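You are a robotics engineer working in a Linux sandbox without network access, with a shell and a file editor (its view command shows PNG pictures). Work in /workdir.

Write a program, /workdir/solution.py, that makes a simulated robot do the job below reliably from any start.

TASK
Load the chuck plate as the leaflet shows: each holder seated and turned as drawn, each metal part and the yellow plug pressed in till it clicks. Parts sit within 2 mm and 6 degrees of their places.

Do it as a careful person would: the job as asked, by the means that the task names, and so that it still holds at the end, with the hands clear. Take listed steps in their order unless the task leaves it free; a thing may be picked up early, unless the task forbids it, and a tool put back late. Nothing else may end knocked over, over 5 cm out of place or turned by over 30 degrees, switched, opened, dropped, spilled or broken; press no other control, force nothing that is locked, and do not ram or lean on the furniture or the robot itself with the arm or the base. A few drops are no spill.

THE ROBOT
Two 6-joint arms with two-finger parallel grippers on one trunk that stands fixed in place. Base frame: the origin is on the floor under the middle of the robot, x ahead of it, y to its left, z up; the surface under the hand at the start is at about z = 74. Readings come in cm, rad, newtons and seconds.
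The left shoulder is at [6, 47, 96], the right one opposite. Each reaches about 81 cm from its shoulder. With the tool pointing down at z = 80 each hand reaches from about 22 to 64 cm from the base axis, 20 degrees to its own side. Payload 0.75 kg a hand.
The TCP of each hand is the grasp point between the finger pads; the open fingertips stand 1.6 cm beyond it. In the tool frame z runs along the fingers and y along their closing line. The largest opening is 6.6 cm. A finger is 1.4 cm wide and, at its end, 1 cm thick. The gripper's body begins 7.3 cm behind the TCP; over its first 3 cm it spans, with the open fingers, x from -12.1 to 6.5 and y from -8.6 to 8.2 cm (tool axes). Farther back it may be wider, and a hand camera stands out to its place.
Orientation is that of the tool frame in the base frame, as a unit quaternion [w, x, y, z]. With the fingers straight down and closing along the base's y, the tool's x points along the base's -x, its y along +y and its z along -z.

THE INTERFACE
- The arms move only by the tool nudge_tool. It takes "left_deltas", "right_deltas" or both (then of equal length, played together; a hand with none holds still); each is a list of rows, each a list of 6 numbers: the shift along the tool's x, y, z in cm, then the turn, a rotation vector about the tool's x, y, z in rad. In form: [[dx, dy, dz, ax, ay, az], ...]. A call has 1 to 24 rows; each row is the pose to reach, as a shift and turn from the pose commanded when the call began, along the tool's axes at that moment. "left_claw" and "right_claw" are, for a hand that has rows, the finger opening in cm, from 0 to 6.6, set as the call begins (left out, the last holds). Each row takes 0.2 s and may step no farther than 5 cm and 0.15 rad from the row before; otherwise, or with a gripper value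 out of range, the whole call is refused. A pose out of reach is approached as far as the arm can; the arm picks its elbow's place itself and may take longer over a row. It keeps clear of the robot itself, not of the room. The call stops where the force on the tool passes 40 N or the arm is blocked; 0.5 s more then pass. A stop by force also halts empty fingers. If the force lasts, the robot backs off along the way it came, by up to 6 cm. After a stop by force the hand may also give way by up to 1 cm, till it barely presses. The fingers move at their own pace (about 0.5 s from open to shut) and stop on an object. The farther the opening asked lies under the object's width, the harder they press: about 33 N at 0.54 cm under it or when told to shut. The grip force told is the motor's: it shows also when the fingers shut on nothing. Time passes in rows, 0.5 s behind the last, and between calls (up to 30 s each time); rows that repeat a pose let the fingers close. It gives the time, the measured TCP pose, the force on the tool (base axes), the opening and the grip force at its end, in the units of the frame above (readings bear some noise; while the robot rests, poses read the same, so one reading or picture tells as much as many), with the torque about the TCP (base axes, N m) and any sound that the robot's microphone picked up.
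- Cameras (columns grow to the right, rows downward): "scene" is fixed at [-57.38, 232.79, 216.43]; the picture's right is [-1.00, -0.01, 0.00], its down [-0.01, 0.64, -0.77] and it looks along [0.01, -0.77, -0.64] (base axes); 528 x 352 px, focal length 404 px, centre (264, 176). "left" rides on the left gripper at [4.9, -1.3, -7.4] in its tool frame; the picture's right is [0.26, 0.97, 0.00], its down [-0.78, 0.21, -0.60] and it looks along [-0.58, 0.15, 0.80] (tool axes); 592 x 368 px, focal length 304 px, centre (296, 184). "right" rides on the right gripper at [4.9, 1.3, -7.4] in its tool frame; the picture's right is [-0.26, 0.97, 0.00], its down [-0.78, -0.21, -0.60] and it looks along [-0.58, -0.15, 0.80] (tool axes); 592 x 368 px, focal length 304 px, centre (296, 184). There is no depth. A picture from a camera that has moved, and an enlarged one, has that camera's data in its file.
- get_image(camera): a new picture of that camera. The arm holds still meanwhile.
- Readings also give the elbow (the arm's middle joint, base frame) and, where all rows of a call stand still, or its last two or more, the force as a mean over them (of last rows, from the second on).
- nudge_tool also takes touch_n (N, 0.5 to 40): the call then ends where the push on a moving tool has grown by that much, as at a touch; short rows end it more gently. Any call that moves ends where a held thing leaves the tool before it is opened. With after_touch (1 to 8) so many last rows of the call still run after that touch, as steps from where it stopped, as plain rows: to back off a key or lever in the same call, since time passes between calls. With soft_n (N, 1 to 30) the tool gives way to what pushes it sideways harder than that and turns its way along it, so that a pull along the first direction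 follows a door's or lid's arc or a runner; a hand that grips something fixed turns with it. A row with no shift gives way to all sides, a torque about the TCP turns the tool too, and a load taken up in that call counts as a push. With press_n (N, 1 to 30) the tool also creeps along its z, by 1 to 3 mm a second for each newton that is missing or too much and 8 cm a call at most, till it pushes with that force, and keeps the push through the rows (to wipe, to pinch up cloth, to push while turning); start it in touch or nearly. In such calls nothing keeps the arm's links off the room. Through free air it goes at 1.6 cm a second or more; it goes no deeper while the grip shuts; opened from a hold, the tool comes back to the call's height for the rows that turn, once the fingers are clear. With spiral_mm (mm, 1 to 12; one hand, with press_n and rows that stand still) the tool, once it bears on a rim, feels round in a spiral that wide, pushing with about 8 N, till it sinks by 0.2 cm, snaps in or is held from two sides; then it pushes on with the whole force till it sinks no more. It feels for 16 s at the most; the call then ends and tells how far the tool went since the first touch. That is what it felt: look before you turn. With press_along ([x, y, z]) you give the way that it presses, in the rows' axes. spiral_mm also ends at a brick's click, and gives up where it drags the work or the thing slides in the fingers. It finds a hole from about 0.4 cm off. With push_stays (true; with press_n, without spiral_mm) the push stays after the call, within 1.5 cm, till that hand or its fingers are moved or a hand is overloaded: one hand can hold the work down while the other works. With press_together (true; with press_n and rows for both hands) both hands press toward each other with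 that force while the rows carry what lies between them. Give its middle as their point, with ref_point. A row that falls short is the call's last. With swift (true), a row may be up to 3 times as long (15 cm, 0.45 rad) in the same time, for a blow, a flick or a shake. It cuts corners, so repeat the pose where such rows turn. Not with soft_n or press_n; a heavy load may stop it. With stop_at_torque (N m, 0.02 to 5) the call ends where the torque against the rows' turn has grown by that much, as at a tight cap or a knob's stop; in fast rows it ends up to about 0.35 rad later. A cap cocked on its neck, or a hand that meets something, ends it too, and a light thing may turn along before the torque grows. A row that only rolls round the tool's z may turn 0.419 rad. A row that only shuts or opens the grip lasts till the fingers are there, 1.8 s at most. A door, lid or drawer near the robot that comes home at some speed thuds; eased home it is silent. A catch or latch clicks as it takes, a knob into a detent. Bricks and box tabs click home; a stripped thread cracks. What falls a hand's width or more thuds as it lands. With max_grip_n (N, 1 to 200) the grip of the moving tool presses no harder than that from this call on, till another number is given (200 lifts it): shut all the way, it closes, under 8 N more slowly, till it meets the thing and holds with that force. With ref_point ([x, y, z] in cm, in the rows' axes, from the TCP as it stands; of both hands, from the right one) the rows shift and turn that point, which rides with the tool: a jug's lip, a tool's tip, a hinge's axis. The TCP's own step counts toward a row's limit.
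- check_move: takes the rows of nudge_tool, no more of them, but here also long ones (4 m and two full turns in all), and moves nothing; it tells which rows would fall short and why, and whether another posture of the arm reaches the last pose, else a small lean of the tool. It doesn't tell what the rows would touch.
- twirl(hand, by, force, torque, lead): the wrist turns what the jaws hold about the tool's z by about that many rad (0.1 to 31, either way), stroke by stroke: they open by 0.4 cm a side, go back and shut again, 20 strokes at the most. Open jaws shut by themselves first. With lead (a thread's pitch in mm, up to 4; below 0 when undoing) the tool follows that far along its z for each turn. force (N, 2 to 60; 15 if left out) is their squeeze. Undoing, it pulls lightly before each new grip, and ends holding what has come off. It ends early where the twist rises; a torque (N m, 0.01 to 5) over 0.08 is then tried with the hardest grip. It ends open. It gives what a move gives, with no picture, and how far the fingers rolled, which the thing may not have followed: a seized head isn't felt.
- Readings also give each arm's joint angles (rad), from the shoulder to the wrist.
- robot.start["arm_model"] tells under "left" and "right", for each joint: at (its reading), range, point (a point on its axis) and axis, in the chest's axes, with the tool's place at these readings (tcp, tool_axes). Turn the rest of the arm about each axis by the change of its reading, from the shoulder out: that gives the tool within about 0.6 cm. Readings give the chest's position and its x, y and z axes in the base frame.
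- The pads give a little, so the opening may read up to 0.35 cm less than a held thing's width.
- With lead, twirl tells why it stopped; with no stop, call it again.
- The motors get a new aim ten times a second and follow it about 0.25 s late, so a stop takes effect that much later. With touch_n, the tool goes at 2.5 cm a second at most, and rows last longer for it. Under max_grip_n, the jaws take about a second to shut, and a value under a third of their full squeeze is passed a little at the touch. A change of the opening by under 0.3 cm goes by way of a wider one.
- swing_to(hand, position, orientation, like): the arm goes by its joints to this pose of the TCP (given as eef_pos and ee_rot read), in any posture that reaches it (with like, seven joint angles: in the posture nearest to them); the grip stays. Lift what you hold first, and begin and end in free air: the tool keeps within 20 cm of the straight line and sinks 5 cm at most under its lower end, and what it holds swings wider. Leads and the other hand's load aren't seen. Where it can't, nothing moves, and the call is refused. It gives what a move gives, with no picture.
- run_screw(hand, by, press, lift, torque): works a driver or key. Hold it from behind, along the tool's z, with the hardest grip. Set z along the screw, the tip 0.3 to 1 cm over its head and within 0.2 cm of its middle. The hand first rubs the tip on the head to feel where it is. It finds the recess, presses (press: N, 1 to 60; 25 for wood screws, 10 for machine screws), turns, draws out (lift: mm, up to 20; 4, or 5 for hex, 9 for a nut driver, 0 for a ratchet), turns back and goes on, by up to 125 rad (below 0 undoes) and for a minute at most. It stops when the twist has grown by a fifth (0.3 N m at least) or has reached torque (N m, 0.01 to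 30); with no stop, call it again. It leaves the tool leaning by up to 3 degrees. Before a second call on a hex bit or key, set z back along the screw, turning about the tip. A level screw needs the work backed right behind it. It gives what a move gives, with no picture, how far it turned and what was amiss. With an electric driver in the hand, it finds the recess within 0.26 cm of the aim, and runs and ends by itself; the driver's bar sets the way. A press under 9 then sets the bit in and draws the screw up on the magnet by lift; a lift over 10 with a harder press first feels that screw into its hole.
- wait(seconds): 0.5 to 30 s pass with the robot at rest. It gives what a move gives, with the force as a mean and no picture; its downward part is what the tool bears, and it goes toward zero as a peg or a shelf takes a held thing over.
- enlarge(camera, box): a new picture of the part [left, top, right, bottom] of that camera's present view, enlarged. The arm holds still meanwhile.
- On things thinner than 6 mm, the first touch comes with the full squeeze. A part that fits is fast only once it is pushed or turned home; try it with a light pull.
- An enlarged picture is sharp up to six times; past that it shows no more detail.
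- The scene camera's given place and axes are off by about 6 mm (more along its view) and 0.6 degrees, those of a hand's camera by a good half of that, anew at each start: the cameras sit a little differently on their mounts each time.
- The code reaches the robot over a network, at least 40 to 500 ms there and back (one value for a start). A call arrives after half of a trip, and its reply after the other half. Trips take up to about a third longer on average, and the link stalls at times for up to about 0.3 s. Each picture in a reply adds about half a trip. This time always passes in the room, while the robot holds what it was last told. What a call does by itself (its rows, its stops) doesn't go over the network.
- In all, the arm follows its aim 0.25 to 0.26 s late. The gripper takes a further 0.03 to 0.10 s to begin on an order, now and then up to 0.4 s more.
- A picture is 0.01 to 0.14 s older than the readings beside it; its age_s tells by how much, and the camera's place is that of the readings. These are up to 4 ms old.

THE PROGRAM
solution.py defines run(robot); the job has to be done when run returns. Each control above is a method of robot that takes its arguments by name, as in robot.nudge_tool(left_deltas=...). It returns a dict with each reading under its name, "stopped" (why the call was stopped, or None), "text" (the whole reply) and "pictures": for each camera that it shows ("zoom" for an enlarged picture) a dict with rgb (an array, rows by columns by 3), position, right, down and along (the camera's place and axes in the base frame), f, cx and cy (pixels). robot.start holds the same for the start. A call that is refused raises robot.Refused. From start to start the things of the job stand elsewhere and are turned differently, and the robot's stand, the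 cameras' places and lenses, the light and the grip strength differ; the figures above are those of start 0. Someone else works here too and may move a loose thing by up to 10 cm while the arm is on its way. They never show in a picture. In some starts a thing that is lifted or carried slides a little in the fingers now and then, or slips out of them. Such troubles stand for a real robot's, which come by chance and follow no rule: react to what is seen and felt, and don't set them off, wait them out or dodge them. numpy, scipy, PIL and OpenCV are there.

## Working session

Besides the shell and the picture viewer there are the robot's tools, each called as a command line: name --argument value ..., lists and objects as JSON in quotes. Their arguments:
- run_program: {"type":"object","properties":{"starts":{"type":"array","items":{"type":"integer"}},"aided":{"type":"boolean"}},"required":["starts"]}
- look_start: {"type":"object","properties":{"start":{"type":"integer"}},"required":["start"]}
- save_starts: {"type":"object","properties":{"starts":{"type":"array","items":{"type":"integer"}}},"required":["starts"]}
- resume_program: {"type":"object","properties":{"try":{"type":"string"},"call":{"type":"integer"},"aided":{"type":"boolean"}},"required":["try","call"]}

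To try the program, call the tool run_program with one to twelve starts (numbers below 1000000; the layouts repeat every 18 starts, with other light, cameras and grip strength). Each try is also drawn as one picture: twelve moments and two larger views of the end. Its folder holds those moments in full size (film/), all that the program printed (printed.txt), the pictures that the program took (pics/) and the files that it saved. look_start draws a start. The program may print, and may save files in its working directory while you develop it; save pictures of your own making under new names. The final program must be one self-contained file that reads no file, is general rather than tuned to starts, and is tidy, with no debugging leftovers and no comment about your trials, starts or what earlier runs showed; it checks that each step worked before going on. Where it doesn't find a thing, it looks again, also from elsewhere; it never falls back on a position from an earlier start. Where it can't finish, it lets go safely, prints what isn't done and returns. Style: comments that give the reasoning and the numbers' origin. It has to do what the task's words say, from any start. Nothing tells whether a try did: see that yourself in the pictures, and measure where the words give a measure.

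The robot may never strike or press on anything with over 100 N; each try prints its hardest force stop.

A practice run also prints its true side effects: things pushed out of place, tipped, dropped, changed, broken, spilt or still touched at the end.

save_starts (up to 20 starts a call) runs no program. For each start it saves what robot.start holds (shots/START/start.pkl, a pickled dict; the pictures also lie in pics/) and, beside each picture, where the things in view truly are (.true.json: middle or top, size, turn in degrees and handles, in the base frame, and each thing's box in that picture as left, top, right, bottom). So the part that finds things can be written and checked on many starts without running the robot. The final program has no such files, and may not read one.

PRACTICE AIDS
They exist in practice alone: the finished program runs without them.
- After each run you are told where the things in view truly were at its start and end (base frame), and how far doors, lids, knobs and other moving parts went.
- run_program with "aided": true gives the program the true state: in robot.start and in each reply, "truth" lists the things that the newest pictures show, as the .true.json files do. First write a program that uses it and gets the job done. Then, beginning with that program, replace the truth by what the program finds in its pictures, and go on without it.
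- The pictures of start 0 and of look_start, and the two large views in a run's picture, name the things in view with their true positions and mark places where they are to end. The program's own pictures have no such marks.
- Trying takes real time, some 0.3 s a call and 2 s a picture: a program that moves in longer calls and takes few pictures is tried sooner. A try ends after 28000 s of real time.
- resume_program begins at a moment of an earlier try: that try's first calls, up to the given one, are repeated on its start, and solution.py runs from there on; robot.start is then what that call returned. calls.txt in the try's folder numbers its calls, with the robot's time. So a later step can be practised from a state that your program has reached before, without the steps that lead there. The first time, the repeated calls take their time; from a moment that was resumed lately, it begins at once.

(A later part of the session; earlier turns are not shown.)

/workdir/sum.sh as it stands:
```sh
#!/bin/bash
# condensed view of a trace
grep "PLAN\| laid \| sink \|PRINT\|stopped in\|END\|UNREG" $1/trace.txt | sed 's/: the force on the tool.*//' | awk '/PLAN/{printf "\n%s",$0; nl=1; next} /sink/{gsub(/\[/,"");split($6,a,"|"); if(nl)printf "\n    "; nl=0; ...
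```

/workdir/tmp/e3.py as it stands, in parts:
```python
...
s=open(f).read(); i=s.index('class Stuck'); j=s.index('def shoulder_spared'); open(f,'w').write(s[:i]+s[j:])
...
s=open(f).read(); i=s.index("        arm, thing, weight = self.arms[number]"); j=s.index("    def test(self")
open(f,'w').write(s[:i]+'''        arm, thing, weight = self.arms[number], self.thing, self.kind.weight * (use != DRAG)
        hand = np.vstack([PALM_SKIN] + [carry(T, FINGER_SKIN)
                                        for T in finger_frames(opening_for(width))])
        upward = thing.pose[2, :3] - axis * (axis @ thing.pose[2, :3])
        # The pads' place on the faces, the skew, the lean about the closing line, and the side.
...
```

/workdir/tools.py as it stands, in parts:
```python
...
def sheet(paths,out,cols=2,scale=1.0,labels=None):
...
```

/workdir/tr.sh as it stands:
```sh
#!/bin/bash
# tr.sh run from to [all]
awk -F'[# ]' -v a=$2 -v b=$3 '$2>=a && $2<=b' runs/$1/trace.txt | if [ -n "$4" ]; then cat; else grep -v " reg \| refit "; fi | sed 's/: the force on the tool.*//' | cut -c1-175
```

run_program --starts '[73,74,80,83,85,78,81]'

```text
start 73: the program ran to its end; ended at 848 s after 368 calls; force stops 0; side effects: none; picture: runs/036_start73/film.png
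truly, at the start (base frame, cm): sprung holder middle [57.8, 14.2, 79.0], turned -4.0 degrees; sprung holder middle [58.9, 5.7, 79.0], turned 56.0 degrees; sprung holder middle [60.6, 28.7, 79.0], turned -107.0 degrees; slit block middle [61.2, -21.1, 79.1], turned 143.0 degrees; brass comb middle [52.2, -21.5, 78.3], turned -108.0 degrees; brown mailer front wall middle [30.0, -76.0, 74.1], turned to -0.0 degrees (shut 90.0, open 0.0); brown mailer left front ear middle [30.1, -65.0, 74.1], turned to -0.0 degrees (shut 90.0, open 0.0); brown mailer middle [38.1, -76.0, 74.1], turned -90.0 degrees; brown mailer left outer wall middle [38.1, -64.0, 74.1], turned to -0.0 degrees (shut 90.0, open 0.0); brown mailer left wall top middle [38.1, -60.8, 74.1], turned to 0.0 degrees (shut 90.0, open 0.0); brown mailer back wall middle [46.3, -76.0, 74.1], turned to -0.0 degrees (shut 90.0, open 0.0); brown mailer right front ear middle [30.1, -87.0, 74.1], turned to -0.0 degrees (shut 90.0, open 0.0); brown mailer left inner wall middle [38.1, -57.6, 74.1], turned to 0.0 degrees (shut 90.0, open 0.0); brown mailer left back ear middle [46.1, -65.0, 74.1], turned to 0.0 degrees (shut 90.0, open 0.0); brown mailer right outer wall middle [38.1, -88.0, 74.1], turned to -0.0 degrees (shut 90.0, open 0.0); brown mailer right wall top middle [38.1, -91.2, 74.1], turned to 0.0 degrees (shut 90.0, open 0.0)
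truly, at the end (base frame, cm): sprung holder middle [36.5, 18.5, 80.8], turned 0.0 degrees; sprung holder middle [36.5, -8.5, 80.8], turned 0.0 degrees; sprung holder middle [36.5, 9.5, 80.8], turned -90.0 degrees; slit block middle [36.5, 18.5, 88.5], turned 0.0 degrees; brass comb middle [36.5, 9.5, 86.7], turned -90.0 degrees; dovetail punch middle [36.5, -8.5, 87.2], turned 0.0 degrees; blanking plug middle [36.5, 0.5, 80.4], turned 106.0 degrees; blue parts case middle [34.0, -46.0, 74.8], turned -8.0 degrees; brown mailer left inner wall middle [38.1, -57.6, 74.1], turned to 0.0 degrees (shut 90.0, open 0.0); red parts case middle [48.0, -45.5, 74.8], turned 7.0 degrees; brown mailer left wall top middle [38.1, -60.8, 74.1], turned to 0.0 degrees (shut 90.0, open 0.0); brown mailer left outer wall middle [38.1, -64.0, 74.1], turned to -0.0 degrees (shut 90.0, open 0.0); brown mailer left front ear middle [30.1, -65.0, 74.1], turned to -0.0 degrees (shut 90.0, open 0.0); brown mailer left back ear middle [46.1, -65.0, 74.1], turned to 0.0 degrees (shut 90.0, open 0.0)
truly, parts that move: brown mailer front wall turns from 90 (shut) to 0 (open) degrees: -0 at the start, -0 to -0 on the way, -0 at the end; brown mailer left front ear turns from 90 (shut) to 0 (open) degrees: -0 at the start, -0 to -0 on the way, -0 at the end; brown mailer left outer wall turns from 90 (shut) to 0 (open) degrees: -0 at the start, -0 to -0 on the way, -0 at the end; brown mailer left wall top turns from 90 (shut) to 0 (open) degrees: 0 at the start, 0 to 0 on the way, 0 at the end; brown mailer back wall turns from 90 (shut) to 0 (open) degrees: -0 at the start, -0 to -0 on the way, -0 at the end; brown mailer right front ear turns from 90 (shut) to 0 (open) degrees: -0 at the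 start, -0 to -0 on the way, -0 at the end; brown mailer left inner wall turns from 90 (shut) to 0 (open) degrees: 0 at the start, 0 to 0 on the way, 0 at the end; brown mailer left back ear turns from 90 (shut) to 0 (open) degrees: 0 at the start, 0 to 0 on the way, 0 at the end
the holder is not where it was
The chuck plate is loaded.

start 74: the program ran to its end; ended at 762 s after 336 calls; force stops 0; side effects: none; picture: runs/036_start74/film.png
truly, at the start (base frame, cm): sprung holder middle [60.8, 5.2, 79.0], turned -161.0 degrees; sprung holder middle [46.3, -6.3, 80.0], turned 15.0 degrees; sprung holder middle [54.0, -8.5, 80.0], turned -162.0 degrees; slit block middle [30.3, -25.9, 80.1], turned 178.0 degrees; brass comb middle [62.9, -23.2, 75.3], turned -178.0 degrees; dovetail punch middle [47.3, -30.8, 78.8], turned -38.0 degrees; blanking plug middle [38.0, -22.0, 77.0], turned -125.0 degrees; chuck plate middle [35.7, 0.0, 77.9], turned -90.0 degrees; chuck kit board middle [42.0, -2.0, 76.9], turned -90.0 degrees; blue parts case middle [34.0, -51.0, 74.8], turned -8.0 degrees; red parts case middle [48.0, -50.5, 74.8], turned 7.0 degrees
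truly, at the end (base frame, cm): sprung holder middle [36.4, 13.5, 80.8], turned -180.0 degrees; sprung holder middle [36.5, -13.5, 80.8], turned 0.0 degrees; sprung holder middle [36.5, 4.5, 80.8], turned -90.0 degrees; slit block middle [36.4, 13.5, 88.5], turned -180.0 degrees; brass comb middle [36.5, 4.5, 86.7], turned -90.0 degrees; dovetail punch middle [36.5, -13.5, 87.2], turned 0.0 degrees; blanking plug middle [36.5, -4.5, 80.4], turned 134.0 degrees; blue parts case middle [34.0, -51.0, 74.8], turned -8.0 degrees; red parts case middle [48.0, -50.5, 74.8], turned 7.0 degrees; brown mailer left inner wall middle [38.1, -62.6, 74.1], turned to 0.0 degrees (shut 90.0, open 0.0); brown mailer left wall top middle [38.1, -65.8, 74.1], turned to 0.0 degrees (shut 90.0, open 0.0); brown mailer left outer wall middle [38.1, -69.0, 74.1], turned to -0.0 degrees (shut 90.0, open 0.0); brown mailer left front ear middle [30.1, -70.0, 74.1], turned to -0.0 degrees (shut 90.0, open 0.0); brown mailer left back ear middle [46.1, -70.0, 74.1], turned to 0.0 degrees (shut 90.0, open 0.0)
truly, parts that move: brown mailer left inner wall turns from 90 (shut) to 0 (open) degrees: 0 at the start, 0 to 0 on the way, 0 at the end; brown mailer left wall top turns from 90 (shut) to 0 (open) degrees: 0 at the start, 0 to 0 on the way, 0 at the end; brown mailer left outer wall turns from 90 (shut) to 0 (open) degrees: -0 at the start, -0 to -0 on the way, -0 at the end; brown mailer left front ear turns from 90 (shut) to 0 (open) degrees: -0 at the start, -0 to -0 on the way, -0 at the end; brown mailer left back ear turns from 90 (shut) to 0 (open) degrees: 0 at the start, 0 to 0 on the way, 0 at the end; brown mailer left lid wing turns from 90 (shut) to 0 (open) degrees: 0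 at the start, 0 to 0 on the way, 0 at the end
The chuck plate is loaded.

start 80: the program ran to its end; ended at 593 s after 275 calls; force stops 0; side effects: none; picture: runs/036_start80/film.png
truly, at the start (base frame, cm): sprung holder middle [55.6, 24.4, 79.0], turned 41.0 degrees; sprung holder middle [45.5, -1.0, 80.0], turned 176.0 degrees; sprung holder middle [58.7, -4.1, 79.0], turned 176.0 degrees; slit block middle [40.1, -40.7, 79.1], turned 151.0 degrees; brass comb middle [46.1, -9.4, 78.3], turned 85.0 degrees; dovetail punch middle [48.1, -35.7, 78.8], turned 23.0 degrees; blanking plug middle [60.7, -21.1, 76.0], turned -101.0 degrees; chuck plate middle [35.7, -5.0, 77.9], turned -90.0 degrees; chuck kit board middle [42.0, -7.0, 76.9], turned -90.0 degrees
truly, at the end (base frame, cm): sprung holder middle [36.5, 8.5, 80.8], turned 0.0 degrees; sprung holder middle [36.5, -18.5, 80.8], turned 180.0 degrees; sprung holder middle [36.5, -0.5, 80.8], turned -90.0 degrees; slit block middle [36.5, 8.5, 88.5], turned -180.0 degrees; brass comb middle [36.5, -0.5, 86.7], turned 90.0 degrees; dovetail punch middle [36.5, -18.5, 87.2], turned 0.0 degrees; blanking plug middle [36.5, -9.5, 80.4], turned -101.0 degrees; blue parts case middle [34.0, -56.0, 74.8], turned -8.0 degrees; red parts case middle [48.0, -55.5, 74.8], turned 7.0 degrees; brown mailer left inner wall middle [38.1, -67.6, 74.1], turned to 0.0 degrees (shut 90.0, open 0.0); brown mailer left wall top middle [38.1, -70.8, 74.1], turned to 0.0 degrees (shut 90.0, open 0.0); brown mailer left outer wall middle [38.1, -74.0, 74.1], turned to -0.0 degrees (shut 90.0, open 0.0); brown mailer left front ear middle [30.1, -75.0, 74.1], turned to -0.0 degrees (shut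 90.0, open 0.0)
truly, parts that move: brown mailer left inner wall turns from 90 (shut) to 0 (open) degrees: 0 at the start, 0 to 0 on the way, 0 at the end; brown mailer left wall top turns from 90 (shut) to 0 (open) degrees: 0 at the start, 0 to 0 on the way, 0 at the end; brown mailer left outer wall turns from 90 (shut) to 0 (open) degrees: -0 at the start, -0 to -0 on the way, -0 at the end; brown mailer left front ear turns from 90 (shut) to 0 (open) degrees: -0 at the start, -0 to -0 on the way, -0 at the end; brown mailer left back ear turns from 90 (shut) to 0 (open) degrees: 0 at the start, 0 to 0 on the way, 0 at the end; brown mailer left lid wing turns from 90 (shut) to 0 (open) degrees: 0 at the start, 0 to 0 on the way, 0 at the end
The chuck plate is loaded.

start 83: the program ran to its end; ended at 696 s after 326 calls; force stops 0; side effects: none; picture: runs/036_start83/film.png
truly, at the start (base frame, cm): sprung holder middle [45.5, -5.5, 77.8], turned 170.0 degrees; sprung holder middle [59.0, -6.8, 79.0], turned 122.0 degrees; sprung holder middle [55.0, 25.0, 79.0], turned 165.0 degrees; slit block middle [45.8, -21.7, 80.1], turned -9.0 degrees; brass comb middle [61.9, -28.2, 75.3], turned -147.0 degrees; chuck plate middle [35.7, -5.0, 77.9], turned -90.0 degrees; chuck kit board middle [42.0, -7.0, 76.9], turned -90.0 degrees; brown mailer left front ear middle [30.1, -75.0, 74.1], turned to -0.0 degrees (shut 90.0, open 0.0); brown mailer left outer wall middle [38.1, -74.0, 74.1], turned to -0.0 degrees (shut 90.0, open 0.0); brown mailer left wall top middle [38.1, -70.8, 74.1], turned to 0.0 degrees (shut 90.0, open 0.0); brown mailer left inner wall middle [38.1, -67.6, 74.1], turned to 0.0 degrees (shut 90.0, open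 0.0); brown mailer front wall middle [30.0, -86.0, 74.1], turned to -0.0 degrees (shut 90.0, open 0.0); brown mailer middle [38.1, -86.0, 74.1], turned -90.0 degrees; brown mailer left back ear middle [46.1, -75.0, 74.1], turned to 0.0 degrees (shut 90.0, open 0.0); blue parts case middle [34.0, -56.0, 74.8], turned -8.0 degrees; brown mailer back wall middle [46.3, -86.0, 74.1], turned to -0.0 degrees (shut 90.0, open 0.0)
truly, at the end (base frame, cm): sprung holder middle [36.5, -0.5, 80.8], turned -90.0 degrees; sprung holder middle [36.5, -18.5, 80.8], turned 180.0 degrees; sprung holder middle [36.5, 8.5, 80.8], turned -180.0 degrees; slit block middle [36.5, 8.5, 88.5], turned 0.0 degrees; brass comb middle [36.5, -0.5, 86.7], turned -90.0 degrees; dovetail punch middle [36.5, -18.5, 87.2], turned 180.0 degrees; blanking plug middle [36.5, -9.5, 80.4], turned -23.0 degrees; blue parts case middle [34.0, -56.0, 74.8], turned -8.0 degrees; red parts case middle [48.0, -55.5, 74.8], turned 7.0 degrees; brown mailer left inner wall middle [38.1, -67.6, 74.1], turned to 0.0 degrees (shut 90.0, open 0.0); brown mailer left wall top middle [38.1, -70.8, 74.1], turned to 0.0 degrees (shut 90.0, open 0.0); brown mailer left outer wall middle [38.1, -74.0, 74.1], turned to -0.0 degrees (shut 90.0, open 0.0); brown mailer left front ear middle [30.1, -75.0, 74.1], turned to -0.0 degrees (shut 90.0, open 0.0)
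truly, parts that move: brown mailer left front ear turns from 90 (shut) to 0 (open) degrees: -0 at the start, -0 to -0 on the way, -0 at the end; brown mailer left outer wall turns from 90 (shut) to 0 (open) degrees: -0 at the start, -0 to -0 on the way, -0 at the end; brown mailer left wall top turns from 90 (shut) to 0 (open) degrees: 0 at the start, 0 to 0 on the way, 0 at the end; brown mailer left inner wall turns from 90 (shut) to 0 (open) degrees: 0 at the start, 0 to 0 on the way, 0 at the end; brown mailer front wall turns from 90 (shut) to 0 (open) degrees: -0 at the start, -0 to -0 on the way, -0 at the end; brown mailer left back ear turns from 90 (shut) to 0 (open) degrees: 0 at the start, 0 to 0 on the way, 0 at the end; brown mailer back wall turns from 90 (shut) to 0 (open) degrees: -0 at the start, -0 to -0 on the way, -0 at the end; brown mailer left lid wing turns from 90 (shut) to 0 (open) degrees: 0 at the start, 0 to 0 on the way, 0 at the end
The chuck plate is loaded.

start 85: the program ran to its end; ended at 595 s after 285 calls; force stops 1, the hardest at 40 N; side effects: none; picture: runs/036_start85/film.png
truly, at the start (base frame, cm): sprung holder middle [49.5, 20.8, 79.0], turned -47.0 degrees; sprung holder middle [44.6, 2.0, 78.9], turned -180.0 degrees; sprung holder middle [59.4, -9.8, 79.0], turned 73.0 degrees; slit block middle [53.5, -25.7, 80.1], turned -157.0 degrees; brass comb middle [38.0, -31.6, 78.3], turned -103.0 degrees; dovetail punch middle [28.0, -40.5, 78.8], turned -149.0 degrees; blanking plug middle [52.9, -41.3, 77.0], turned 10.0 degrees; chuck plate middle [35.7, -10.0, 77.9], turned -90.0 degrees; chuck kit board middle [42.0, -12.0, 76.9], turned -90.0 degrees; chuck plate leaflet middle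 [74.9, -23.2, 87.3], turned -91.0 degrees; red parts case middle [48.0, -60.5, 74.8], turned 7.0 degrees; blue parts case middle [34.0, -61.0, 74.8], turned -8.0 degrees
truly, at the end (base frame, cm): sprung holder middle [36.5, 3.5, 80.8], turned 0.0 degrees; sprung holder middle [36.5, -5.5, 80.8], turned -90.0 degrees; sprung holder middle [36.5, -23.5, 80.8], turned 0.0 degrees; slit block middle [36.5, 3.5, 88.5], turned 180.0 degrees; brass comb middle [36.5, -5.5, 86.7], turned -90.0 degrees; dovetail punch middle [36.5, -23.5, 87.2], turned 180.0 degrees; blanking plug middle [36.5, -14.5, 80.4], turned -166.0 degrees; blue parts case middle [34.0, -61.0, 74.8], turned -8.0 degrees; red parts case middle [48.0, -60.5, 74.8], turned 7.0 degrees; brown mailer left inner wall middle [38.1, -72.6, 74.1], turned to 0.0 degrees (shut 90.0, open 0.0)
truly, parts that move: brown mailer left inner wall turns from 90 (shut) to 0 (open) degrees: 0 at the start, 0 to 0 on the way, 0 at the end; brown mailer left outer wall turns from 90 (shut) to 0 (open) degrees: -0 at the start, -0 to -0 on the way, -0 at the end; brown mailer left back ear turns from 90 (shut) to 0 (open) degrees: 0 at the start, 0 to 0 on the way, 0 at the end; brown mailer lid turns from 90 (shut) to 0 (open) degrees: -0 at the start, -0 to -0 on the way, -0 at the end; brown mailer left front ear turns from 90 (shut) to 0 (open) degrees: -0 at the start, -0 to -0 on the way, -0 at the end; brown mailer left lid wing turns from 90 (shut) to 0 (open) degrees: 0 at the start, 0 to 0 on the way, 0 at the end
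the holder has slid in the fingers
The chuck plate is loaded.

start 78: the program ran to its end; ended at 1118 s after 444 calls; force stops 1, the hardest at 40 N; side effects: none; picture: runs/036_start78/film.png
truly, at the start (base frame, cm): sprung holder middle [50.6, 7.3, 80.0], turned 180.0 degrees; sprung holder middle [65.7, 32.7, 79.0], turned -89.0 degrees; sprung holder middle [68.2, 12.1, 76.5], turned 151.0 degrees; slit block middle [49.5, -14.9, 80.1], turned 89.0 degrees; brass comb middle [32.7, -18.2, 78.3], turned -118.0 degrees; dovetail punch middle [54.0, -21.6, 78.8], turned -111.0 degrees; blanking plug middle [55.4, -15.5, 77.0], turned -23.0 degrees; chuck plate middle [40.7, 10.0, 77.9], turned -90.0 degrees
truly, at the end (base frame, cm): sprung holder middle [41.5, 14.5, 80.8], turned -90.0 degrees; sprung holder middle [41.5, 23.5, 80.8], turned -180.0 degrees; sprung holder middle [41.5, -3.5, 80.8], turned 180.0 degrees; slit block middle [41.5, 23.5, 88.5], turned 0.0 degrees; brass comb middle [41.5, 14.5, 86.7], turned 90.0 degrees; dovetail punch middle [41.5, -3.5, 87.2], turned 0.0 degrees; blanking plug middle [41.5, 5.5, 80.4], turned -96.0 degrees; blue parts case middle [39.0, -41.0, 74.8], turned -8.0 degrees; brown mailer left inner wall middle [43.1, -52.6, 74.1], turned to 0.0 degrees (shut 90.0, open 0.0); brown mailer left front ear middle [35.1, -60.0, 74.1], turned to -0.0 degrees (shut 90.0, open 0.0); brown mailer left wall top middle [43.1, -55.8, 74.1], turned to 0.0 degrees (shut 90.0, open 0.0); brown mailer left outer wall middle [43.1, -59.0, 74.1], turned to -0.0 degrees (shut 90.0, open 0.0); red parts case middle [53.0, -40.5, 74.8], turned 7.0 degrees; brown mailer left back ear middle [51.1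, -60.0, 74.1], turned to 0.0 degrees (shut 90.0, open 0.0); brown mailer front wall middle [35.0, -71.0, 74.1], turned to -0.0 degrees (shut 90.0, open 0.0); brown mailer middle [43.1, -71.0, 74.1], turned -90.0 degrees
truly, parts that move: brown mailer left inner wall turns from 90 (shut) to 0 (open) degrees: 0 at the start, 0 to 0 on the way, 0 at the end; brown mailer left front ear turns from 90 (shut) to 0 (open) degrees: -0 at the start, -0 to -0 on the way, -0 at the end; brown mailer left wall top turns from 90 (shut) to 0 (open) degrees: 0 at the start, 0 to 0 on the way, 0 at the end; brown mailer left outer wall turns from 90 (shut) to 0 (open) degrees: -0 at the start, -0 to -0 on the way, -0 at the end; brown mailer front wall turns from 90 (shut) to 0 (open) degrees: -0 at the start, -0 to -0 on the way, -0 at the end; brown mailer left back ear turns from 90 (shut) to 0 (open) degrees: 0 at the start, 0 to 0 on the way, 0 at the end; brown mailer left lid wing turns from 90 (shut) to 0 (open) degrees: 0 at the start, 0 to 0 on the way, 0 at the end; brown mailer back wall turns from 90 (shut) to 0 (open) degrees: -0 at the start, -0 to -0 on the way, -0 at the end
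the holder has slid in the fingers
the brass comb has slid in the fingers
The chuck plate is loaded.

start 81: the program ran to its end; ended at 888 s after 386 calls; force stops 1, the hardest at 40 N; side effects: none; picture: runs/036_start81/film.png
truly, at the start (base frame, cm): sprung holder middle [45.8, 15.2, 80.0], turned 91.0 degrees; sprung holder middle [59.9, 17.0, 79.0], turned -138.0 degrees; sprung holder middle [59.5, 3.2, 79.0], turned 70.0 degrees; slit block middle [66.1, -8.8, 76.4], turned -68.0 degrees; brass comb middle [44.0, -35.9, 75.3], turned 88.0 degrees; dovetail punch middle [48.4, -22.6, 78.8], turned 18.0 degrees; chuck plate middle [35.7, 0.0, 77.9], turned -90.0 degrees; chuck kit board middle [42.0, -2.0, 76.9], turned -90.0 degrees; blue parts case middle [34.0, -51.0, 74.8], turned -8.0 degrees; red parts case middle [48.0, -50.5, 74.8], turned 7.0 degrees
truly, at the end (base frame, cm): sprung holder middle [36.6, 13.5, 80.8], turned 0.0 degrees; sprung holder middle [36.5, 4.5, 80.8], turned -89.0 degrees; sprung holder middle [36.5, -13.5, 80.8], turned 0.0 degrees; slit block middle [36.6, 13.5, 88.5], turned -180.0 degrees; brass comb middle [36.5, 4.5, 86.7], turned -89.0 degrees; dovetail punch middle [36.5, -13.5, 87.2], turned 0.0 degrees; blanking plug middle [36.5, -4.5, 80.4], turned -143.0 degrees; blue parts case middle [34.0, -51.0, 74.8], turned -8.0 degrees; red parts case middle [48.0, -50.5, 74.8], turned 7.0 degrees; brown mailer left inner wall middle [38.1, -62.6, 74.1], turned to 0.0 degrees (shut 90.0, open 0.0); brown mailer left wall top middle [38.1, -65.8, 74.1], turned to 0.0 degrees (shut 90.0, open 0.0); brown mailer left outer wall middle [38.1, -69.0, 74.1], turned to -0.0 degrees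 (shut 90.0, open 0.0); brown mailer left front ear middle [30.1, -70.0, 74.1], turned to -0.0 degrees (shut 90.0, open 0.0); brown mailer left back ear middle [46.1, -70.0, 74.1], turned to 0.0 degrees (shut 90.0, open 0.0)
truly, parts that move: brown mailer left inner wall turns from 90 (shut) to 0 (open) degrees: 0 at the start, 0 to 0 on the way, 0 at the end; brown mailer left wall top turns from 90 (shut) to 0 (open) degrees: 0 at the start, 0 to 0 on the way, 0 at the end; brown mailer left outer wall turns from 90 (shut) to 0 (open) degrees: -0 at the start, -0 to -0 on the way, -0 at the end; brown mailer left back ear turns from 90 (shut) to 0 (open) degrees: 0 at the start, 0 to 0 on the way, 0 at the end; brown mailer left front ear turns from 90 (shut) to 0 (open) degrees: -0 at the start, -0 to -0 on the way, -0 at the end; brown mailer left lid wing turns from 90 (shut) to 0 (open) degrees: 0 at the start, 0 to 0 on the way, 0 at the end; brown mailer front wall turns from 90 (shut) to 0 (open) degrees: -0 at the start, -0 to -0 on the way, -0 at the end; brown mailer back wall turns from 90 (shut) to 0 (open) degrees: -0 at the start, -0 to -0 on the way, -0 at the end
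no clear way for the left arm
no clear way for the left arm
no clear way for the left arm
no clear way for the left arm
the slit block has not reached its place
no clear way for the left arm
no clear way for the left arm
no clear way for the left arm
no clear way for the left arm
The chuck plate is loaded.
```

```bash
cd /workdir; ./sum.sh runs/036_start81 | grep -v "^    0:" ; grep -h END runs/036*/trace.txt; grep -c UNREG runs/036*/trace.txt
```

```text
#46 PLAN lder 4.1 [l5.0 0>0 b0.80>0.70 e1.37>1.67@1,14]
    -0:4.5 -0:4.0 -0:3.5 -0:2.9 -0:2.4 -0:1.8 -0:1.3 -0:0.9 -0:0.2 -0:0.1 -0:0.1 4:0.1 8:0.1 
#80 PLAN lder 4.8 [l5.0 20>20 b0.91>0.78 e1.12>1.51@1,4]
   #85 UNREG left 1.00 21.73 [0.00 0.00 0.00|0.0 0.0 0.0]
    -0:4.7 -0:4.2 -0:3.6 -0:3.2 -0:2.6 -0:2.2 -0:1.7 -0:1.3 -0:0.8 -0:0.4 -0:0.2 -0:0.1 4:0.1 8:0.1 
#113 PLAN lder 8.7 [l5.0 40>40 b0.98>0.96 e1.02>1.04@1,-14]
   #116 UNREG left 1.00 0.00 [0.00 0.00 0.00|0.0 0.0 0.0]
   #118 UNREG left 1.00 0.00 [0.00 0.00 0.00|0.0 0.0 0.0]
   #123 UNREG left 1.00 0.00 [0.00 0.00 0.00|0.0 0.0 0.0]
    -0:4.4 -0:3.8 -0:3.2 -0:2.6 -0:2.6 3:2.3 -0:1.6 -0:1.2 -0:0.7 -0:0.2 -0:0.2 4:0.2 8:0.2 
#148 PLAN lock 32.8 [r2.5 DRAG[ 0.  -0.1 -4.5] 31>31 b0.80>0.69 e0.90>1.47@31,-33L; r2.5 29>30 b0.94>0.92 e1.18>1.06@12,-8L; l2.5 30>60 b1.00>0.57 e0.83>2.18@1,14]
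   #153 UNREG right 1.00 0.00 [0.00 0.00 0.00|0.0 0.0 0.0]
   #155 UNREG right 1.00 0.00 [0.00 0.00 0.00|0.0 0.0 0.0]
   #164 UNREG right 1.00 0.00 [0.00 0.00 0.00|0.0 0.0 0.0]
#164 PLAN lock 20.6 [r2.5 30>30 b0.93>0.92 e1.22>1.06@12,-8L; l2.5 30>60 b1.00>0.57 e0.83>2.18@1,14]
   #167 UNREG right 1.00 0.00 [0.00 0.00 0.00|0.0 0.0 0.0]
   #169 UNREG right 1.00 0.00 [0.00 0.00 0.00|0.0 0.0 0.0]
   #173 UNREG right 1.00 0.00 [0.00 0.00 0.00|0.0 0.0 0.0]
   #183 laid -0.16
#187 PLAN comb 22.4 [r4.9 40>50 b0.78>0.70 e1.76>2.27@6,-23U; r4.9 30>30 b0.72>1.01 e2.11>1.26@1,4]
    -0:0.0 -0:0.0 4:0.0 8:0.0 
#214 PLAN lock 11.7 [l2.5 30>60 b1.00>0.57 e0.81>2.18@1,14]
   #227 PRINT no clear way for the left arm
   #227 PRINT no clear way for the left arm
   #227 PRINT no clear way for the left arm
   #227 PRINT no clear way for the left arm
   #227 PRINT the slit block has not reached its place
#227 PLAN lock 8.3 [l2.5 HELD[-0.2 -0.1  1. ] 27>30 b1.02>0.73 e0.59>1.54@3,25]
   #227 PRINT no clear way for the left arm
#227 PLAN lock 8.5 [l2.5 HELD[-0.2 -0.1  1. ] 27>30 b1.02>1.00 e0.59>0.83@12,-8]
   #227 PRINT no clear way for the left arm
#227 PLAN lock 9.7 [l2.5 HELD[-0.2 -0.1  1. ] 27>60 b1.02>0.68 e0.59>1.93@9,19]
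   #227 PRINT no clear way for the left arm
   #227 PRINT no clear way for the left arm
   #232 laid 4.21
#237 PLAN lock 17.8 [l2.5 29>60 b1.01>0.57 e0.78>2.18@1,14]
   #252   TEXT stopped in row 5 (left hand)
    -0:2.5 -0:1.9 -0:1.5 -0:1.1 -0:0.7 -0:0.7 4:0.5 8:0.5 12:0.5 16:0.5 20:0.3 24:0.1 
#283 PLAN comb 6.9 [r4.9 30>30 b0.72>1.02 e2.12>1.25@1,4]
    -0:2.2 -0:1.5 -0:0.9 -0:0.4 -0:0.1 -0:0.1 4:0.1 8:0.1 12:-0.0 
#313 PLAN unch 4.2 [r4.9 1>0 b0.90>0.81 e1.44>1.55@1,-14]
   #317 UNREG right 0.97 24.73 [0.00 0.00 0.00|0.0 0.0 0.0]
   #319 UNREG right 0.91 21.52 [0.00 0.00 0.00|0.0 0.0 0.0]
   #324 UNREG right 0.98 11.40 [0.00 0.00 0.00|0.0 0.0 0.0]
    -0:2.6 -0:2.2 -0:1.8 -0:1.2 -0:0.7 -0:0.2 -0:0.1 -0:0.1 4:0.1 8:0.1 12:-0.0 
#345 PLAN plug 7.3 [r2.2 1>0 b0.47>0.70 e2.07>1.19@1,-4]
    -0:1.7 -0:1.1 -0:0.3 -0:-0.0 -0:-0.0 4:-0.0 8:-0.0 12:-0.0 16:-0.1 
   #386 PRINT The chuck plate is loaded.
   #386 END cpu 221 MB 375

#368 END cpu 195 MB 334
#336 END cpu 190 MB 374
#444 END cpu 204 MB 374
#275 END cpu 164 MB 365
#386 END cpu 221 MB 375
#326 END cpu 187 MB 363
#285 END cpu 170 MB 402
runs/036_start73/trace.txt:12
runs/036_start74/trace.txt:10
runs/036_start78/trace.txt:11
runs/036_start80/trace.txt:12
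runs/036_start81/trace.txt:13
runs/036_start83/trace.txt:9
runs/036_start85/trace.txt:2
```

View /workdir/runs/036_start81/film.png

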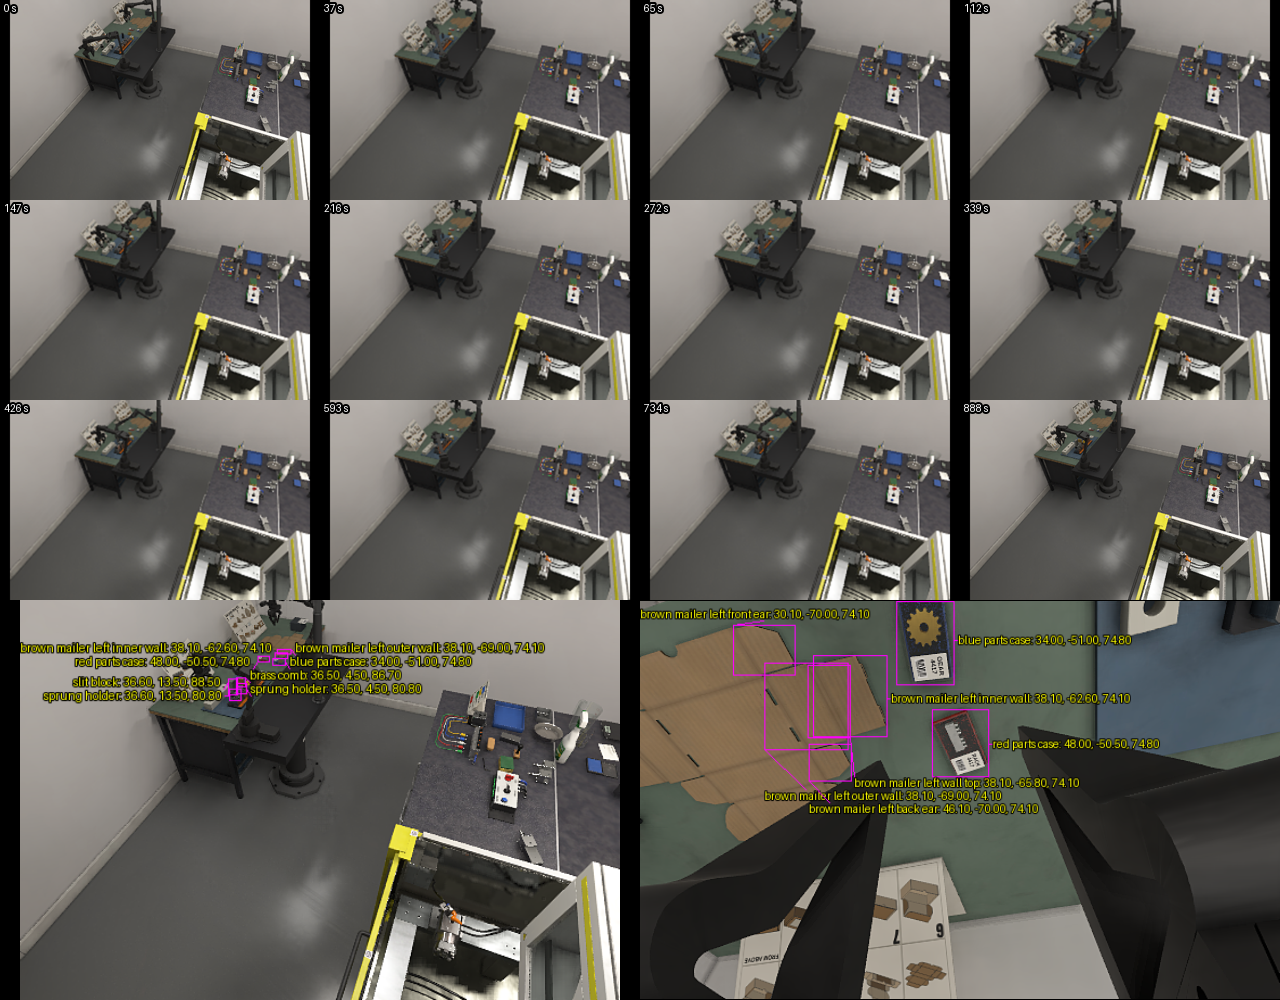

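```bash
cd /workdir; sed -i 's/printf "%s:%.1f ",\$3,a\[1\]/printf "%d:%.1f ",$3,a[1]/; s/\\|END\\|UNREG/\\|END/' sum.sh; ./tr.sh 036_start81 214 283 a | grep -v " reg \|refit.*True\|route"; ls runs/036_start81/pics | tail -8; cat sh.py
```

```text
#214 RESTS [  6.29 -23.04   3.33] [ 0.   -0.01  1.  ]
#214 CHECKPOINT cpu 134
#214 PLAN lock 11.7 [l2.5 30>60 b1.00>0.57 e0.81>2.18@1,14]
#215    mv r 16 t501 q [-0.02  2.13  1.02] off [0.05 -0.05 0.03|-0.3 -0.1 -0.3] F [ 2.  0. -7.] b0.36 w 6.58 
#216    mv r 16 t505 q [-0.35  1.85  1.64] off [-0.05 0.02 0.04|-0.2 -0.4 -0.1] F [ 1.  1. -4.] b0.22 w 6.58 
#217    mv l 14 t509 q [0.3  1.41 1.09] off [0.02 -0.20 0.00|0.0 -0.1 0.1] F [-10.  -0.  -1.] b0.56 w 4.81 
#218    mv l 14 t512 q [0.87 1.05 0.68] off [-0.26 -0.21 0.04|-0.1 0.1 -0.0] F [-14.   1.   2.] b0.76 w 4.81 
#219 refit plug False 1.00 0.00 [0.00 0.00 0.00|0.0 0.0 0.0]
#219 refit brass comb False 0.36 3.41 [0.00 0.00 0.00|0.0 0.0 0.0]
#219 refit holder False 1.00 0.00 [0.00 0.00 0.00|0.0 0.0 0.0]
#219 refit holder False 1.00 0.00 [0.00 0.00 0.00|0.0 0.0 0.0]
#220    mv l 13 t516 q [0.99 0.91 0.69] off [-0.03 0.05 0.08|-0.0 0.0 -0.3] F [-19.  -1.   3.] b0.79 w 4.81 
#222    mv l 15 t520 q [1.09 0.79 0.72] off [-0.20 -0.02 0.13|-0.1 0.0 -0.2] F [-6.  0.  4.] b0.81 w 4.81 
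#223    mv l 3 t521 q [1.09 0.79 0.72] off [0.05 0.13 0.02|0.0 -0.1 0.1] F [-20.   0.   3.] b0.81 w 4.81 
#224    mv l 1 t523 q [1.1  0.78 0.73] off [0.12 0.09 -0.01|0.1 0.0 0.1] F [-11.   1.   4.] b0.81 w 2.55 [0. 0. 0.]
#225    mv l 14 t526 q [1.08 0.66 0.87] off [0.28 -0.35 1.22|-1.2 -1.0 0.1] F [-19.   0.  -3.] b1.02 w 2.55 
#226    mv l 14 t529 q [1.1  0.58 0.98] off [0.09 0.03 -0.70|0.1 -0.2 0.1] F [ 9.  1. -2.] b1.02 w 2.55 
#227 PRINT no clear way for the left arm
#227 PRINT no clear way for the left arm
#227 PRINT no clear way for the left arm
#227 PRINT no clear way for the left arm
#227 PRINT the slit block has not reached its place
#227 PLAN lock 8.3 [l2.5 HELD[-0.2 -0.1  1. ] 27>30 b1.02>0.73 e0.59>1.54@3,25]
#227 PRINT no clear way for the left arm
#227 PLAN lock 8.5 [l2.5 HELD[-0.2 -0.1  1. ] 27>30 b1.02>1.00 e0.59>0.83@12,-8]
#227 PRINT no clear way for the left arm
#227 PLAN lock 9.7 [l2.5 HELD[-0.2 -0.1  1. ] 27>60 b1.02>0.68 e0.59>1.93@9,19]
#227 PRINT no clear way for the left arm
#227 PRINT no clear way for the left arm
#228    mv l 4 t561 q [1.14 0.57 0.99] off [-0.17 0.35 -1.27|1.3 1.1 -0.2] F [-26.  -0.  -1.] b1.02 w 2.55 [-0. -0. -3.]
#229    mv l 6 t563 q [1.15 0.63 0.92] off [-0.37 0.46 -1.18|1.0 1.0 -0.1] F [-2. -0.  0.] b1.02 w 2.55 [-0. -0. -3.]
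#230    mv l 6 t564 q [1.17 0.61 0.89] off [0.01 -0.08 0.41|-0.3 -0.0 -0.2] F [3. 1. 7.] b1.03 w 2.55 [-0. -0. -3.]
#231    mv l 2 t566 q [1.17 0.6  0.89] off [0.11 -0.13 0.69|-0.5 -0.2 -0.5] F [-21.  -1.  10.] b1.03 w 2.55 [-0. -0. -3.]
#232    mv l 2 t566 q [1.17 0.61 0.89] off [0.12 -0.09 0.62|-0.4 -0.2 -0.3] F [10.  1. 11.] b1.03 w 2.47 [-0. -0. -3.]
#232 laid 4.21
#233    mv l 2 t568 q [1.17 0.61 0.9 ] off [-0.12 0.14 0.09|0.6 0.2 -0.0] F [-15.   0.   0.] b0.82 w 2.53 [0. 0. 0.]
#234    mv l 1 t569 q [1.18 0.59 0.89] off [-0.02 -0.04 -0.09|0.2 -0.0 -0.3] F [-23.  -1.   3.] b0.82 w 4.74 [0. 0. 0.]
#235    mv l 16 t573 q [1.09 0.71 0.88] off [-0.07 0.11 -0.27|0.4 0.4 -0.2] F [28.  0. -6.] b0.81 w 4.74 
#236    mv l 16 t576 q [0.95 0.87 0.86] off [-0.06 0.05 -0.13|0.2 0.2 0.2] F [25. -0. -3.] b0.79 w 4.74 
#237 RESTS [12.47 -8.01  2.53] [-0.    1.    0.01]
#237 PLAN lock 17.8 [l2.5 29>60 b1.01>0.57 e0.78>2.18@1,14]
#238    mv l 4 t580 q [0.83 0.86 0.98] off [-0.01 0.09 -0.08|0.4 0.0 0.1] F [21. -0. -2.] b0.76 w 4.74 
#239    mv l 20 t585 q [0.87 0.94 0.86] off [-0.14 0.07 -0.48|0.4 0.6 0.1] F [-2.  0.  2.] b0.77 w 4.74 
#240    mv l 20 t589 q [0.89 1.   0.73] off [0.01 -0.05 -0.10|0.2 -0.2 -0.2] F [3. 1. 3.] b0.77 w 4.74 
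#241 refit plug False 1.00 0.00 [0.00 0.00 0.00|0.0 0.0 0.0]
#241 refit brass comb False 1.00 0.00 [0.00 0.00 0.00|0.0 0.0 0.0]
#241 refit dovetail punch False 1.00 0.00 [0.00 0.00 0.00|0.0 0.0 0.0]
#241 refit holder False 1.00 0.00 [0.00 0.00 0.00|0.0 0.0 0.0]
#241 refit holder False 1.00 0.00 [0.00 0.00 0.00|0.0 0.0 0.0]
#242    mv l 11 t592 q [1.   0.91 0.7 ] off [0.06 -0.04 0.21|-0.2 -0.2 -0.4] F [-17.   0.   3.] b0.79 w 4.74 
#244    mv l 10 t595 q [1.08 0.81 0.69] off [0.05 -0.15 0.25|-0.4 -0.2 -0.0] F [-20.  -2.   4.] b0.81 w 4.74 
#245    mv l 2 t596 q [1.08 0.81 0.7 ] off [-0.03 0.06 -0.04|0.2 0.2 -0.0] F [-0. -1.  3.] b0.81 w 4.74 
#246    mv l 1 t598 q [1.08 0.82 0.7 ] off [-0.05 0.09 -0.05|0.3 0.1 -0.2] F [18.  1. -1.] b0.81 w 2.55 [0. 0. 0.]
#247    mv l 15 t602 q [1.07 0.69 0.87] off [0.28 -0.29 1.21|-1.1 -0.6 0.3] F [-19.   0.  -2.] b1.02 w 2.55 
#248    mv l 15 t605 q [1.09 0.6  0.99] off [0.03 0.08 -0.45|0.1 -0.0 0.2] F [-24.  -0.  -3.] b1.02 w 2.55 
#250    mv l 3 t609 q [1.07 0.56 0.99] off [0.22 -0.18 1.07|-0.7 -0.9 -0.1] F [-22.  -0.  -4.] b1.02 w 2.55 
#251    mv l 12 t612 q [1.11 0.56 0.99] off [-0.24 0.19 -1.51|1.1 1.1 -0.1] F [-6.  1. -2.] b1.02 w 2.55 
#252   TEXT stopped in row 5 (left hand)
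#252    mv l 15 t614 q [1.11 0.57 1.04] off [0.00 0.00 0.00|0.0 0.0 0.0] F [ 9. -1. -1.] b1.02 w 2.55 
#253    mv l 15 t618 q [1.11 0.56 1.29] off [0.10 -0.12 0.74|-0.4 -0.4 -0.1] F [ 8. -0. -5.] b0.99 w 2.55 
#254    mv l 15 t622 q [1.13 0.58 1.54] off [-0.12 0.13 -1.50|1.1 0.8 -0.0] F [20. -0. -6.] b0.97 w 2.55 
#255    mv l 19 t626 q [0.95 0.67 1.75] off [-0.14 0.15 0.86|-0.4 -0.5 0.2] F [-0.  1. -8.] b0.91 w 2.55 
#256    mv l 19 t630 q [0.75 0.78 2.04] off [-0.13 0.02 0.20|-0.3 0.0 -0.1] F [26.  1. -1.] b0.82 w 2.55 
#257    mv l 22 t636 q [0.7  0.92 1.91] off [0.00 -0.07 0.02|-0.3 -0.0 0.2] F [24. -0. -2.] b0.81 w 2.55 
#258    mv l 22 t641 q [0.63 1.07 1.76] off [0.12 -0.03 0.02|-0.1 -0.2 0.2] F [22.  1. -4.] b0.79 w 2.55 
#259    mv l 22 t646 q [0.55 1.24 1.61] off [0.05 -0.01 0.11|-0.0 -0.1 0.1] F [17. -1. -5.] b0.75 w 2.55 
#260    mv l 22 t651 q [0.47 1.43 1.45] off [-0.05 -0.05 0.09|0.0 0.2 -0.1] F [16.  0. -5.] b0.72 w 2.55 
#261    mv l 22 t656 q [0.38 1.63 1.27] off [0.04 -0.07 0.05|-0.3 0.0 -0.2] F [15. -0. -6.] b0.67 w 2.55 
#262    mv l 22 t661 q [0.27 1.86 1.06] off [0.00 0.00 0.10|-0.2 -0.0 -0.1] F [13.  1. -7.] b0.62 w 2.55 
#263    mv l 22 t666 q [0.16 2.11 0.84] off [-0.03 -0.06 0.05|-0.4 0.0 -0.3] F [11.  2. -8.] b0.56 w 2.55 
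#265    mv l 6 t668 q [0.23 2.13 0.85] off [-0.00 -0.01 -0.10|-0.1 0.3 -0.1] F [-0.  0.  1.] b0.57 w 2.55 
#266 hover err [-0.03 0.03 -0.11|-0.1 0.3 -0.1]
#267    mv l 5 t670 q [0.24 2.14 0.84] off [-0.09 -0.09 -0.03|-0.3 0.1 -0.2] F [-2.  1. -0.] b0.58 w 2.55 [0. 0. 0.]
#267 sink -0 [-0.10 -0.09 2.45|-0.3 0.1 -0.2]
#268    mv l 5 t671 q [0.25 2.15 0.84] off [-0.11 -0.10 -0.02|-0.3 0.0 -0.2] F [-1.  0.  2.] b0.58 w 2.55 [0. 0. 0.]
#268 sink -0 [-0.06 -0.04 1.93|-0.2 -0.1 -0.1]
#269    mv l 5 t673 q [0.26 2.15 0.84] off [-0.12 -0.11 0.05|-0.0 0.2 -0.1] F [-0.  0.  2.] b0.58 w 2.55 [0. 0. 0.]
#269 sink -0 [-0.03 -0.02 1.49|0.1 0.1 0.1]
#270    mv l 4 t674 q [0.27 2.15 0.84] off [-0.12 -0.12 0.06|-0.0 0.2 -0.3] F [0. 0. 2.] b0.58 w 2.55 [0. 0. 0.]
#270 sink -0 [-0.02 -0.02 1.05|0.1 0.1 -0.1]
#271    mv l 4 t676 q [0.28 2.15 0.84] off [-0.14 -0.14 0.13|-0.2 0.2 -0.1] F [-1. -1.  3.] b0.58 w 2.55 [0. 0. 0.]
#271 sink -0 [-0.02 -0.03 0.68|-0.0 0.0 0.1]
#272    mv l 4 t677 q [0.29 2.15 0.84] off [0.02 -0.08 0.48|-0.7 0.3 0.3] F [-1.  1.  7.] b0.59 w 2.55 [0. 0. 0.]
#272 sink -0 [0.01 -0.09 0.66|-0.7 0.3 0.3]
#273   TEXT heard: snap
#273    mv l 2 t678 q [0.29 2.15 0.84] off [-0.01 -0.13 0.35|-0.6 -0.0 0.0] F [-12.   2.   9.] b0.59 w 2.55 [-0. -0. -4.]
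#273 sink 4 [-0.01 -0.14 0.53|-0.6 -0.0 0.0]
#274    mv l 2 t679 q [0.29 2.15 0.84] off [0.02 -0.18 0.47|-0.5 -0.0 0.2] F [-6.  4. 18.] b0.59 w 2.55 [-0. -0. -8.]
#274 sink 8 [0.02 -0.19 0.50|-0.5 -0.0 0.2]
#275    mv l 2 t680 q [0.29 2.16 0.83] off [0.02 -0.16 0.47|-0.5 -0.2 0.3] F [-5.  2. 22.] b0.59 w 2.55 [ -0.  -0. -12.]
#275 sink 12 [0.03 -0.17 0.48|-0.5 -0.2 0.3]
#276    mv l 2 t681 q [0.29 2.15 0.83] off [0.03 -0.15 0.45|-0.2 -0.2 0.1] F [-10.   2.  22.] b0.59 w 2.55 [ -0.  -0. -16.]
#276 sink 16 [0.03 -0.15 0.45|-0.2 -0.2 0.2]
#277    mv l 2 t683 q [0.29 2.15 0.83] off [0.05 -0.19 0.33|-0.0 -0.3 0.4] F [ 0.  2. 29.] b0.59 w 2.53 [ -0.  -0. -20.]
#277 sink 20 [0.06 -0.19 0.33|-0.0 -0.3 0.4]
#278    mv l 2 t684 q [0.29 2.16 0.81] off [0.02 -0.18 0.14|0.5 -0.4 0.6] F [-0.  0. 32.] b0.59 w 2.55 [ -0.  -0. -24.]
#278 sink 24 [0.03 -0.17 0.14|0.5 -0.4 0.6]
#279 placed True [0.02 -0.17 0.07|0.3 0.2 0.6]
#280    mv l 2 t685 q [0.29 2.16 0.81] off [-0.05 -0.02 0.03|0.2 0.1 0.1] F [-3.  2.  4.] b0.46 w 2.53 [0. 0. 0.]
#281    mv l 1 t686 q [0.3  2.16 0.81] off [0.02 -0.07 -0.09|-0.1 -0.3 -0.0] F [-6. -0.  3.] b0.46 w 4.74 [0. 0. 0.]
#282    mv l 13 t690 q [0.16 2.22 0.91] off [-0.08 0.01 -0.03|0.0 -0.0 -0.2] F [ 8. -2. -6.] b0.41 w 4.74 
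#283 RESTS [ 0.79 13.45 13.61] [-0.01  0.01  1.  ]
#283 CHECKPOINT cpu 192
#283 PLAN comb 6.9 [r4.9 30>30 b0.72>1.02 e2.12>1.25@1,4]
423_right.json
423_right.png
428_left.json
428_left.png
431_right.json
431_right.png
432_zoom.json
432_zoom.png
import sys,cv2,glob
from tools import sheet
fs=[f for a in sys.argv[2:] for f in sorted(glob.glob('runs/%s/%s'%(sys.argv[1],a)))]
sheet([cv2.imread(f) for f in fs],'tmp/s.png',2 if len(fs)<=4 else 3,1.3 if len(fs)<=4 else 0.85,[f.split('/')[-1] for f in fs])
```

```bash
cd /workdir; cat > endsheet.py <<'E'
import sys,cv2,glob,json,numpy as np
from tools import sheet
ims=[];names=[]
for d in sys.argv[1:]:
    fs=sorted(glob.glob(d+'/pics/*_left.png')+glob.glob(d+'/pics/*_right.png'))
    for f in fs[-2:]:
        im=cv2.imread(f); im=(255*(im/255.)**0.75).astype(np.uint8); ims.append(cv2.rotate(im,cv2.ROTATE_180)); names.append(d.split('start')[-1]+' '+f.split('/')[-1][:-4])
sheet(ims,'tmp/s.png',4,0.8,names)
E
python endsheet.py runs/036_start73 runs/036_start74 runs/036_start78 runs/036_start80 runs/036_start81 runs/036_start83
```

```text
(no output)
```

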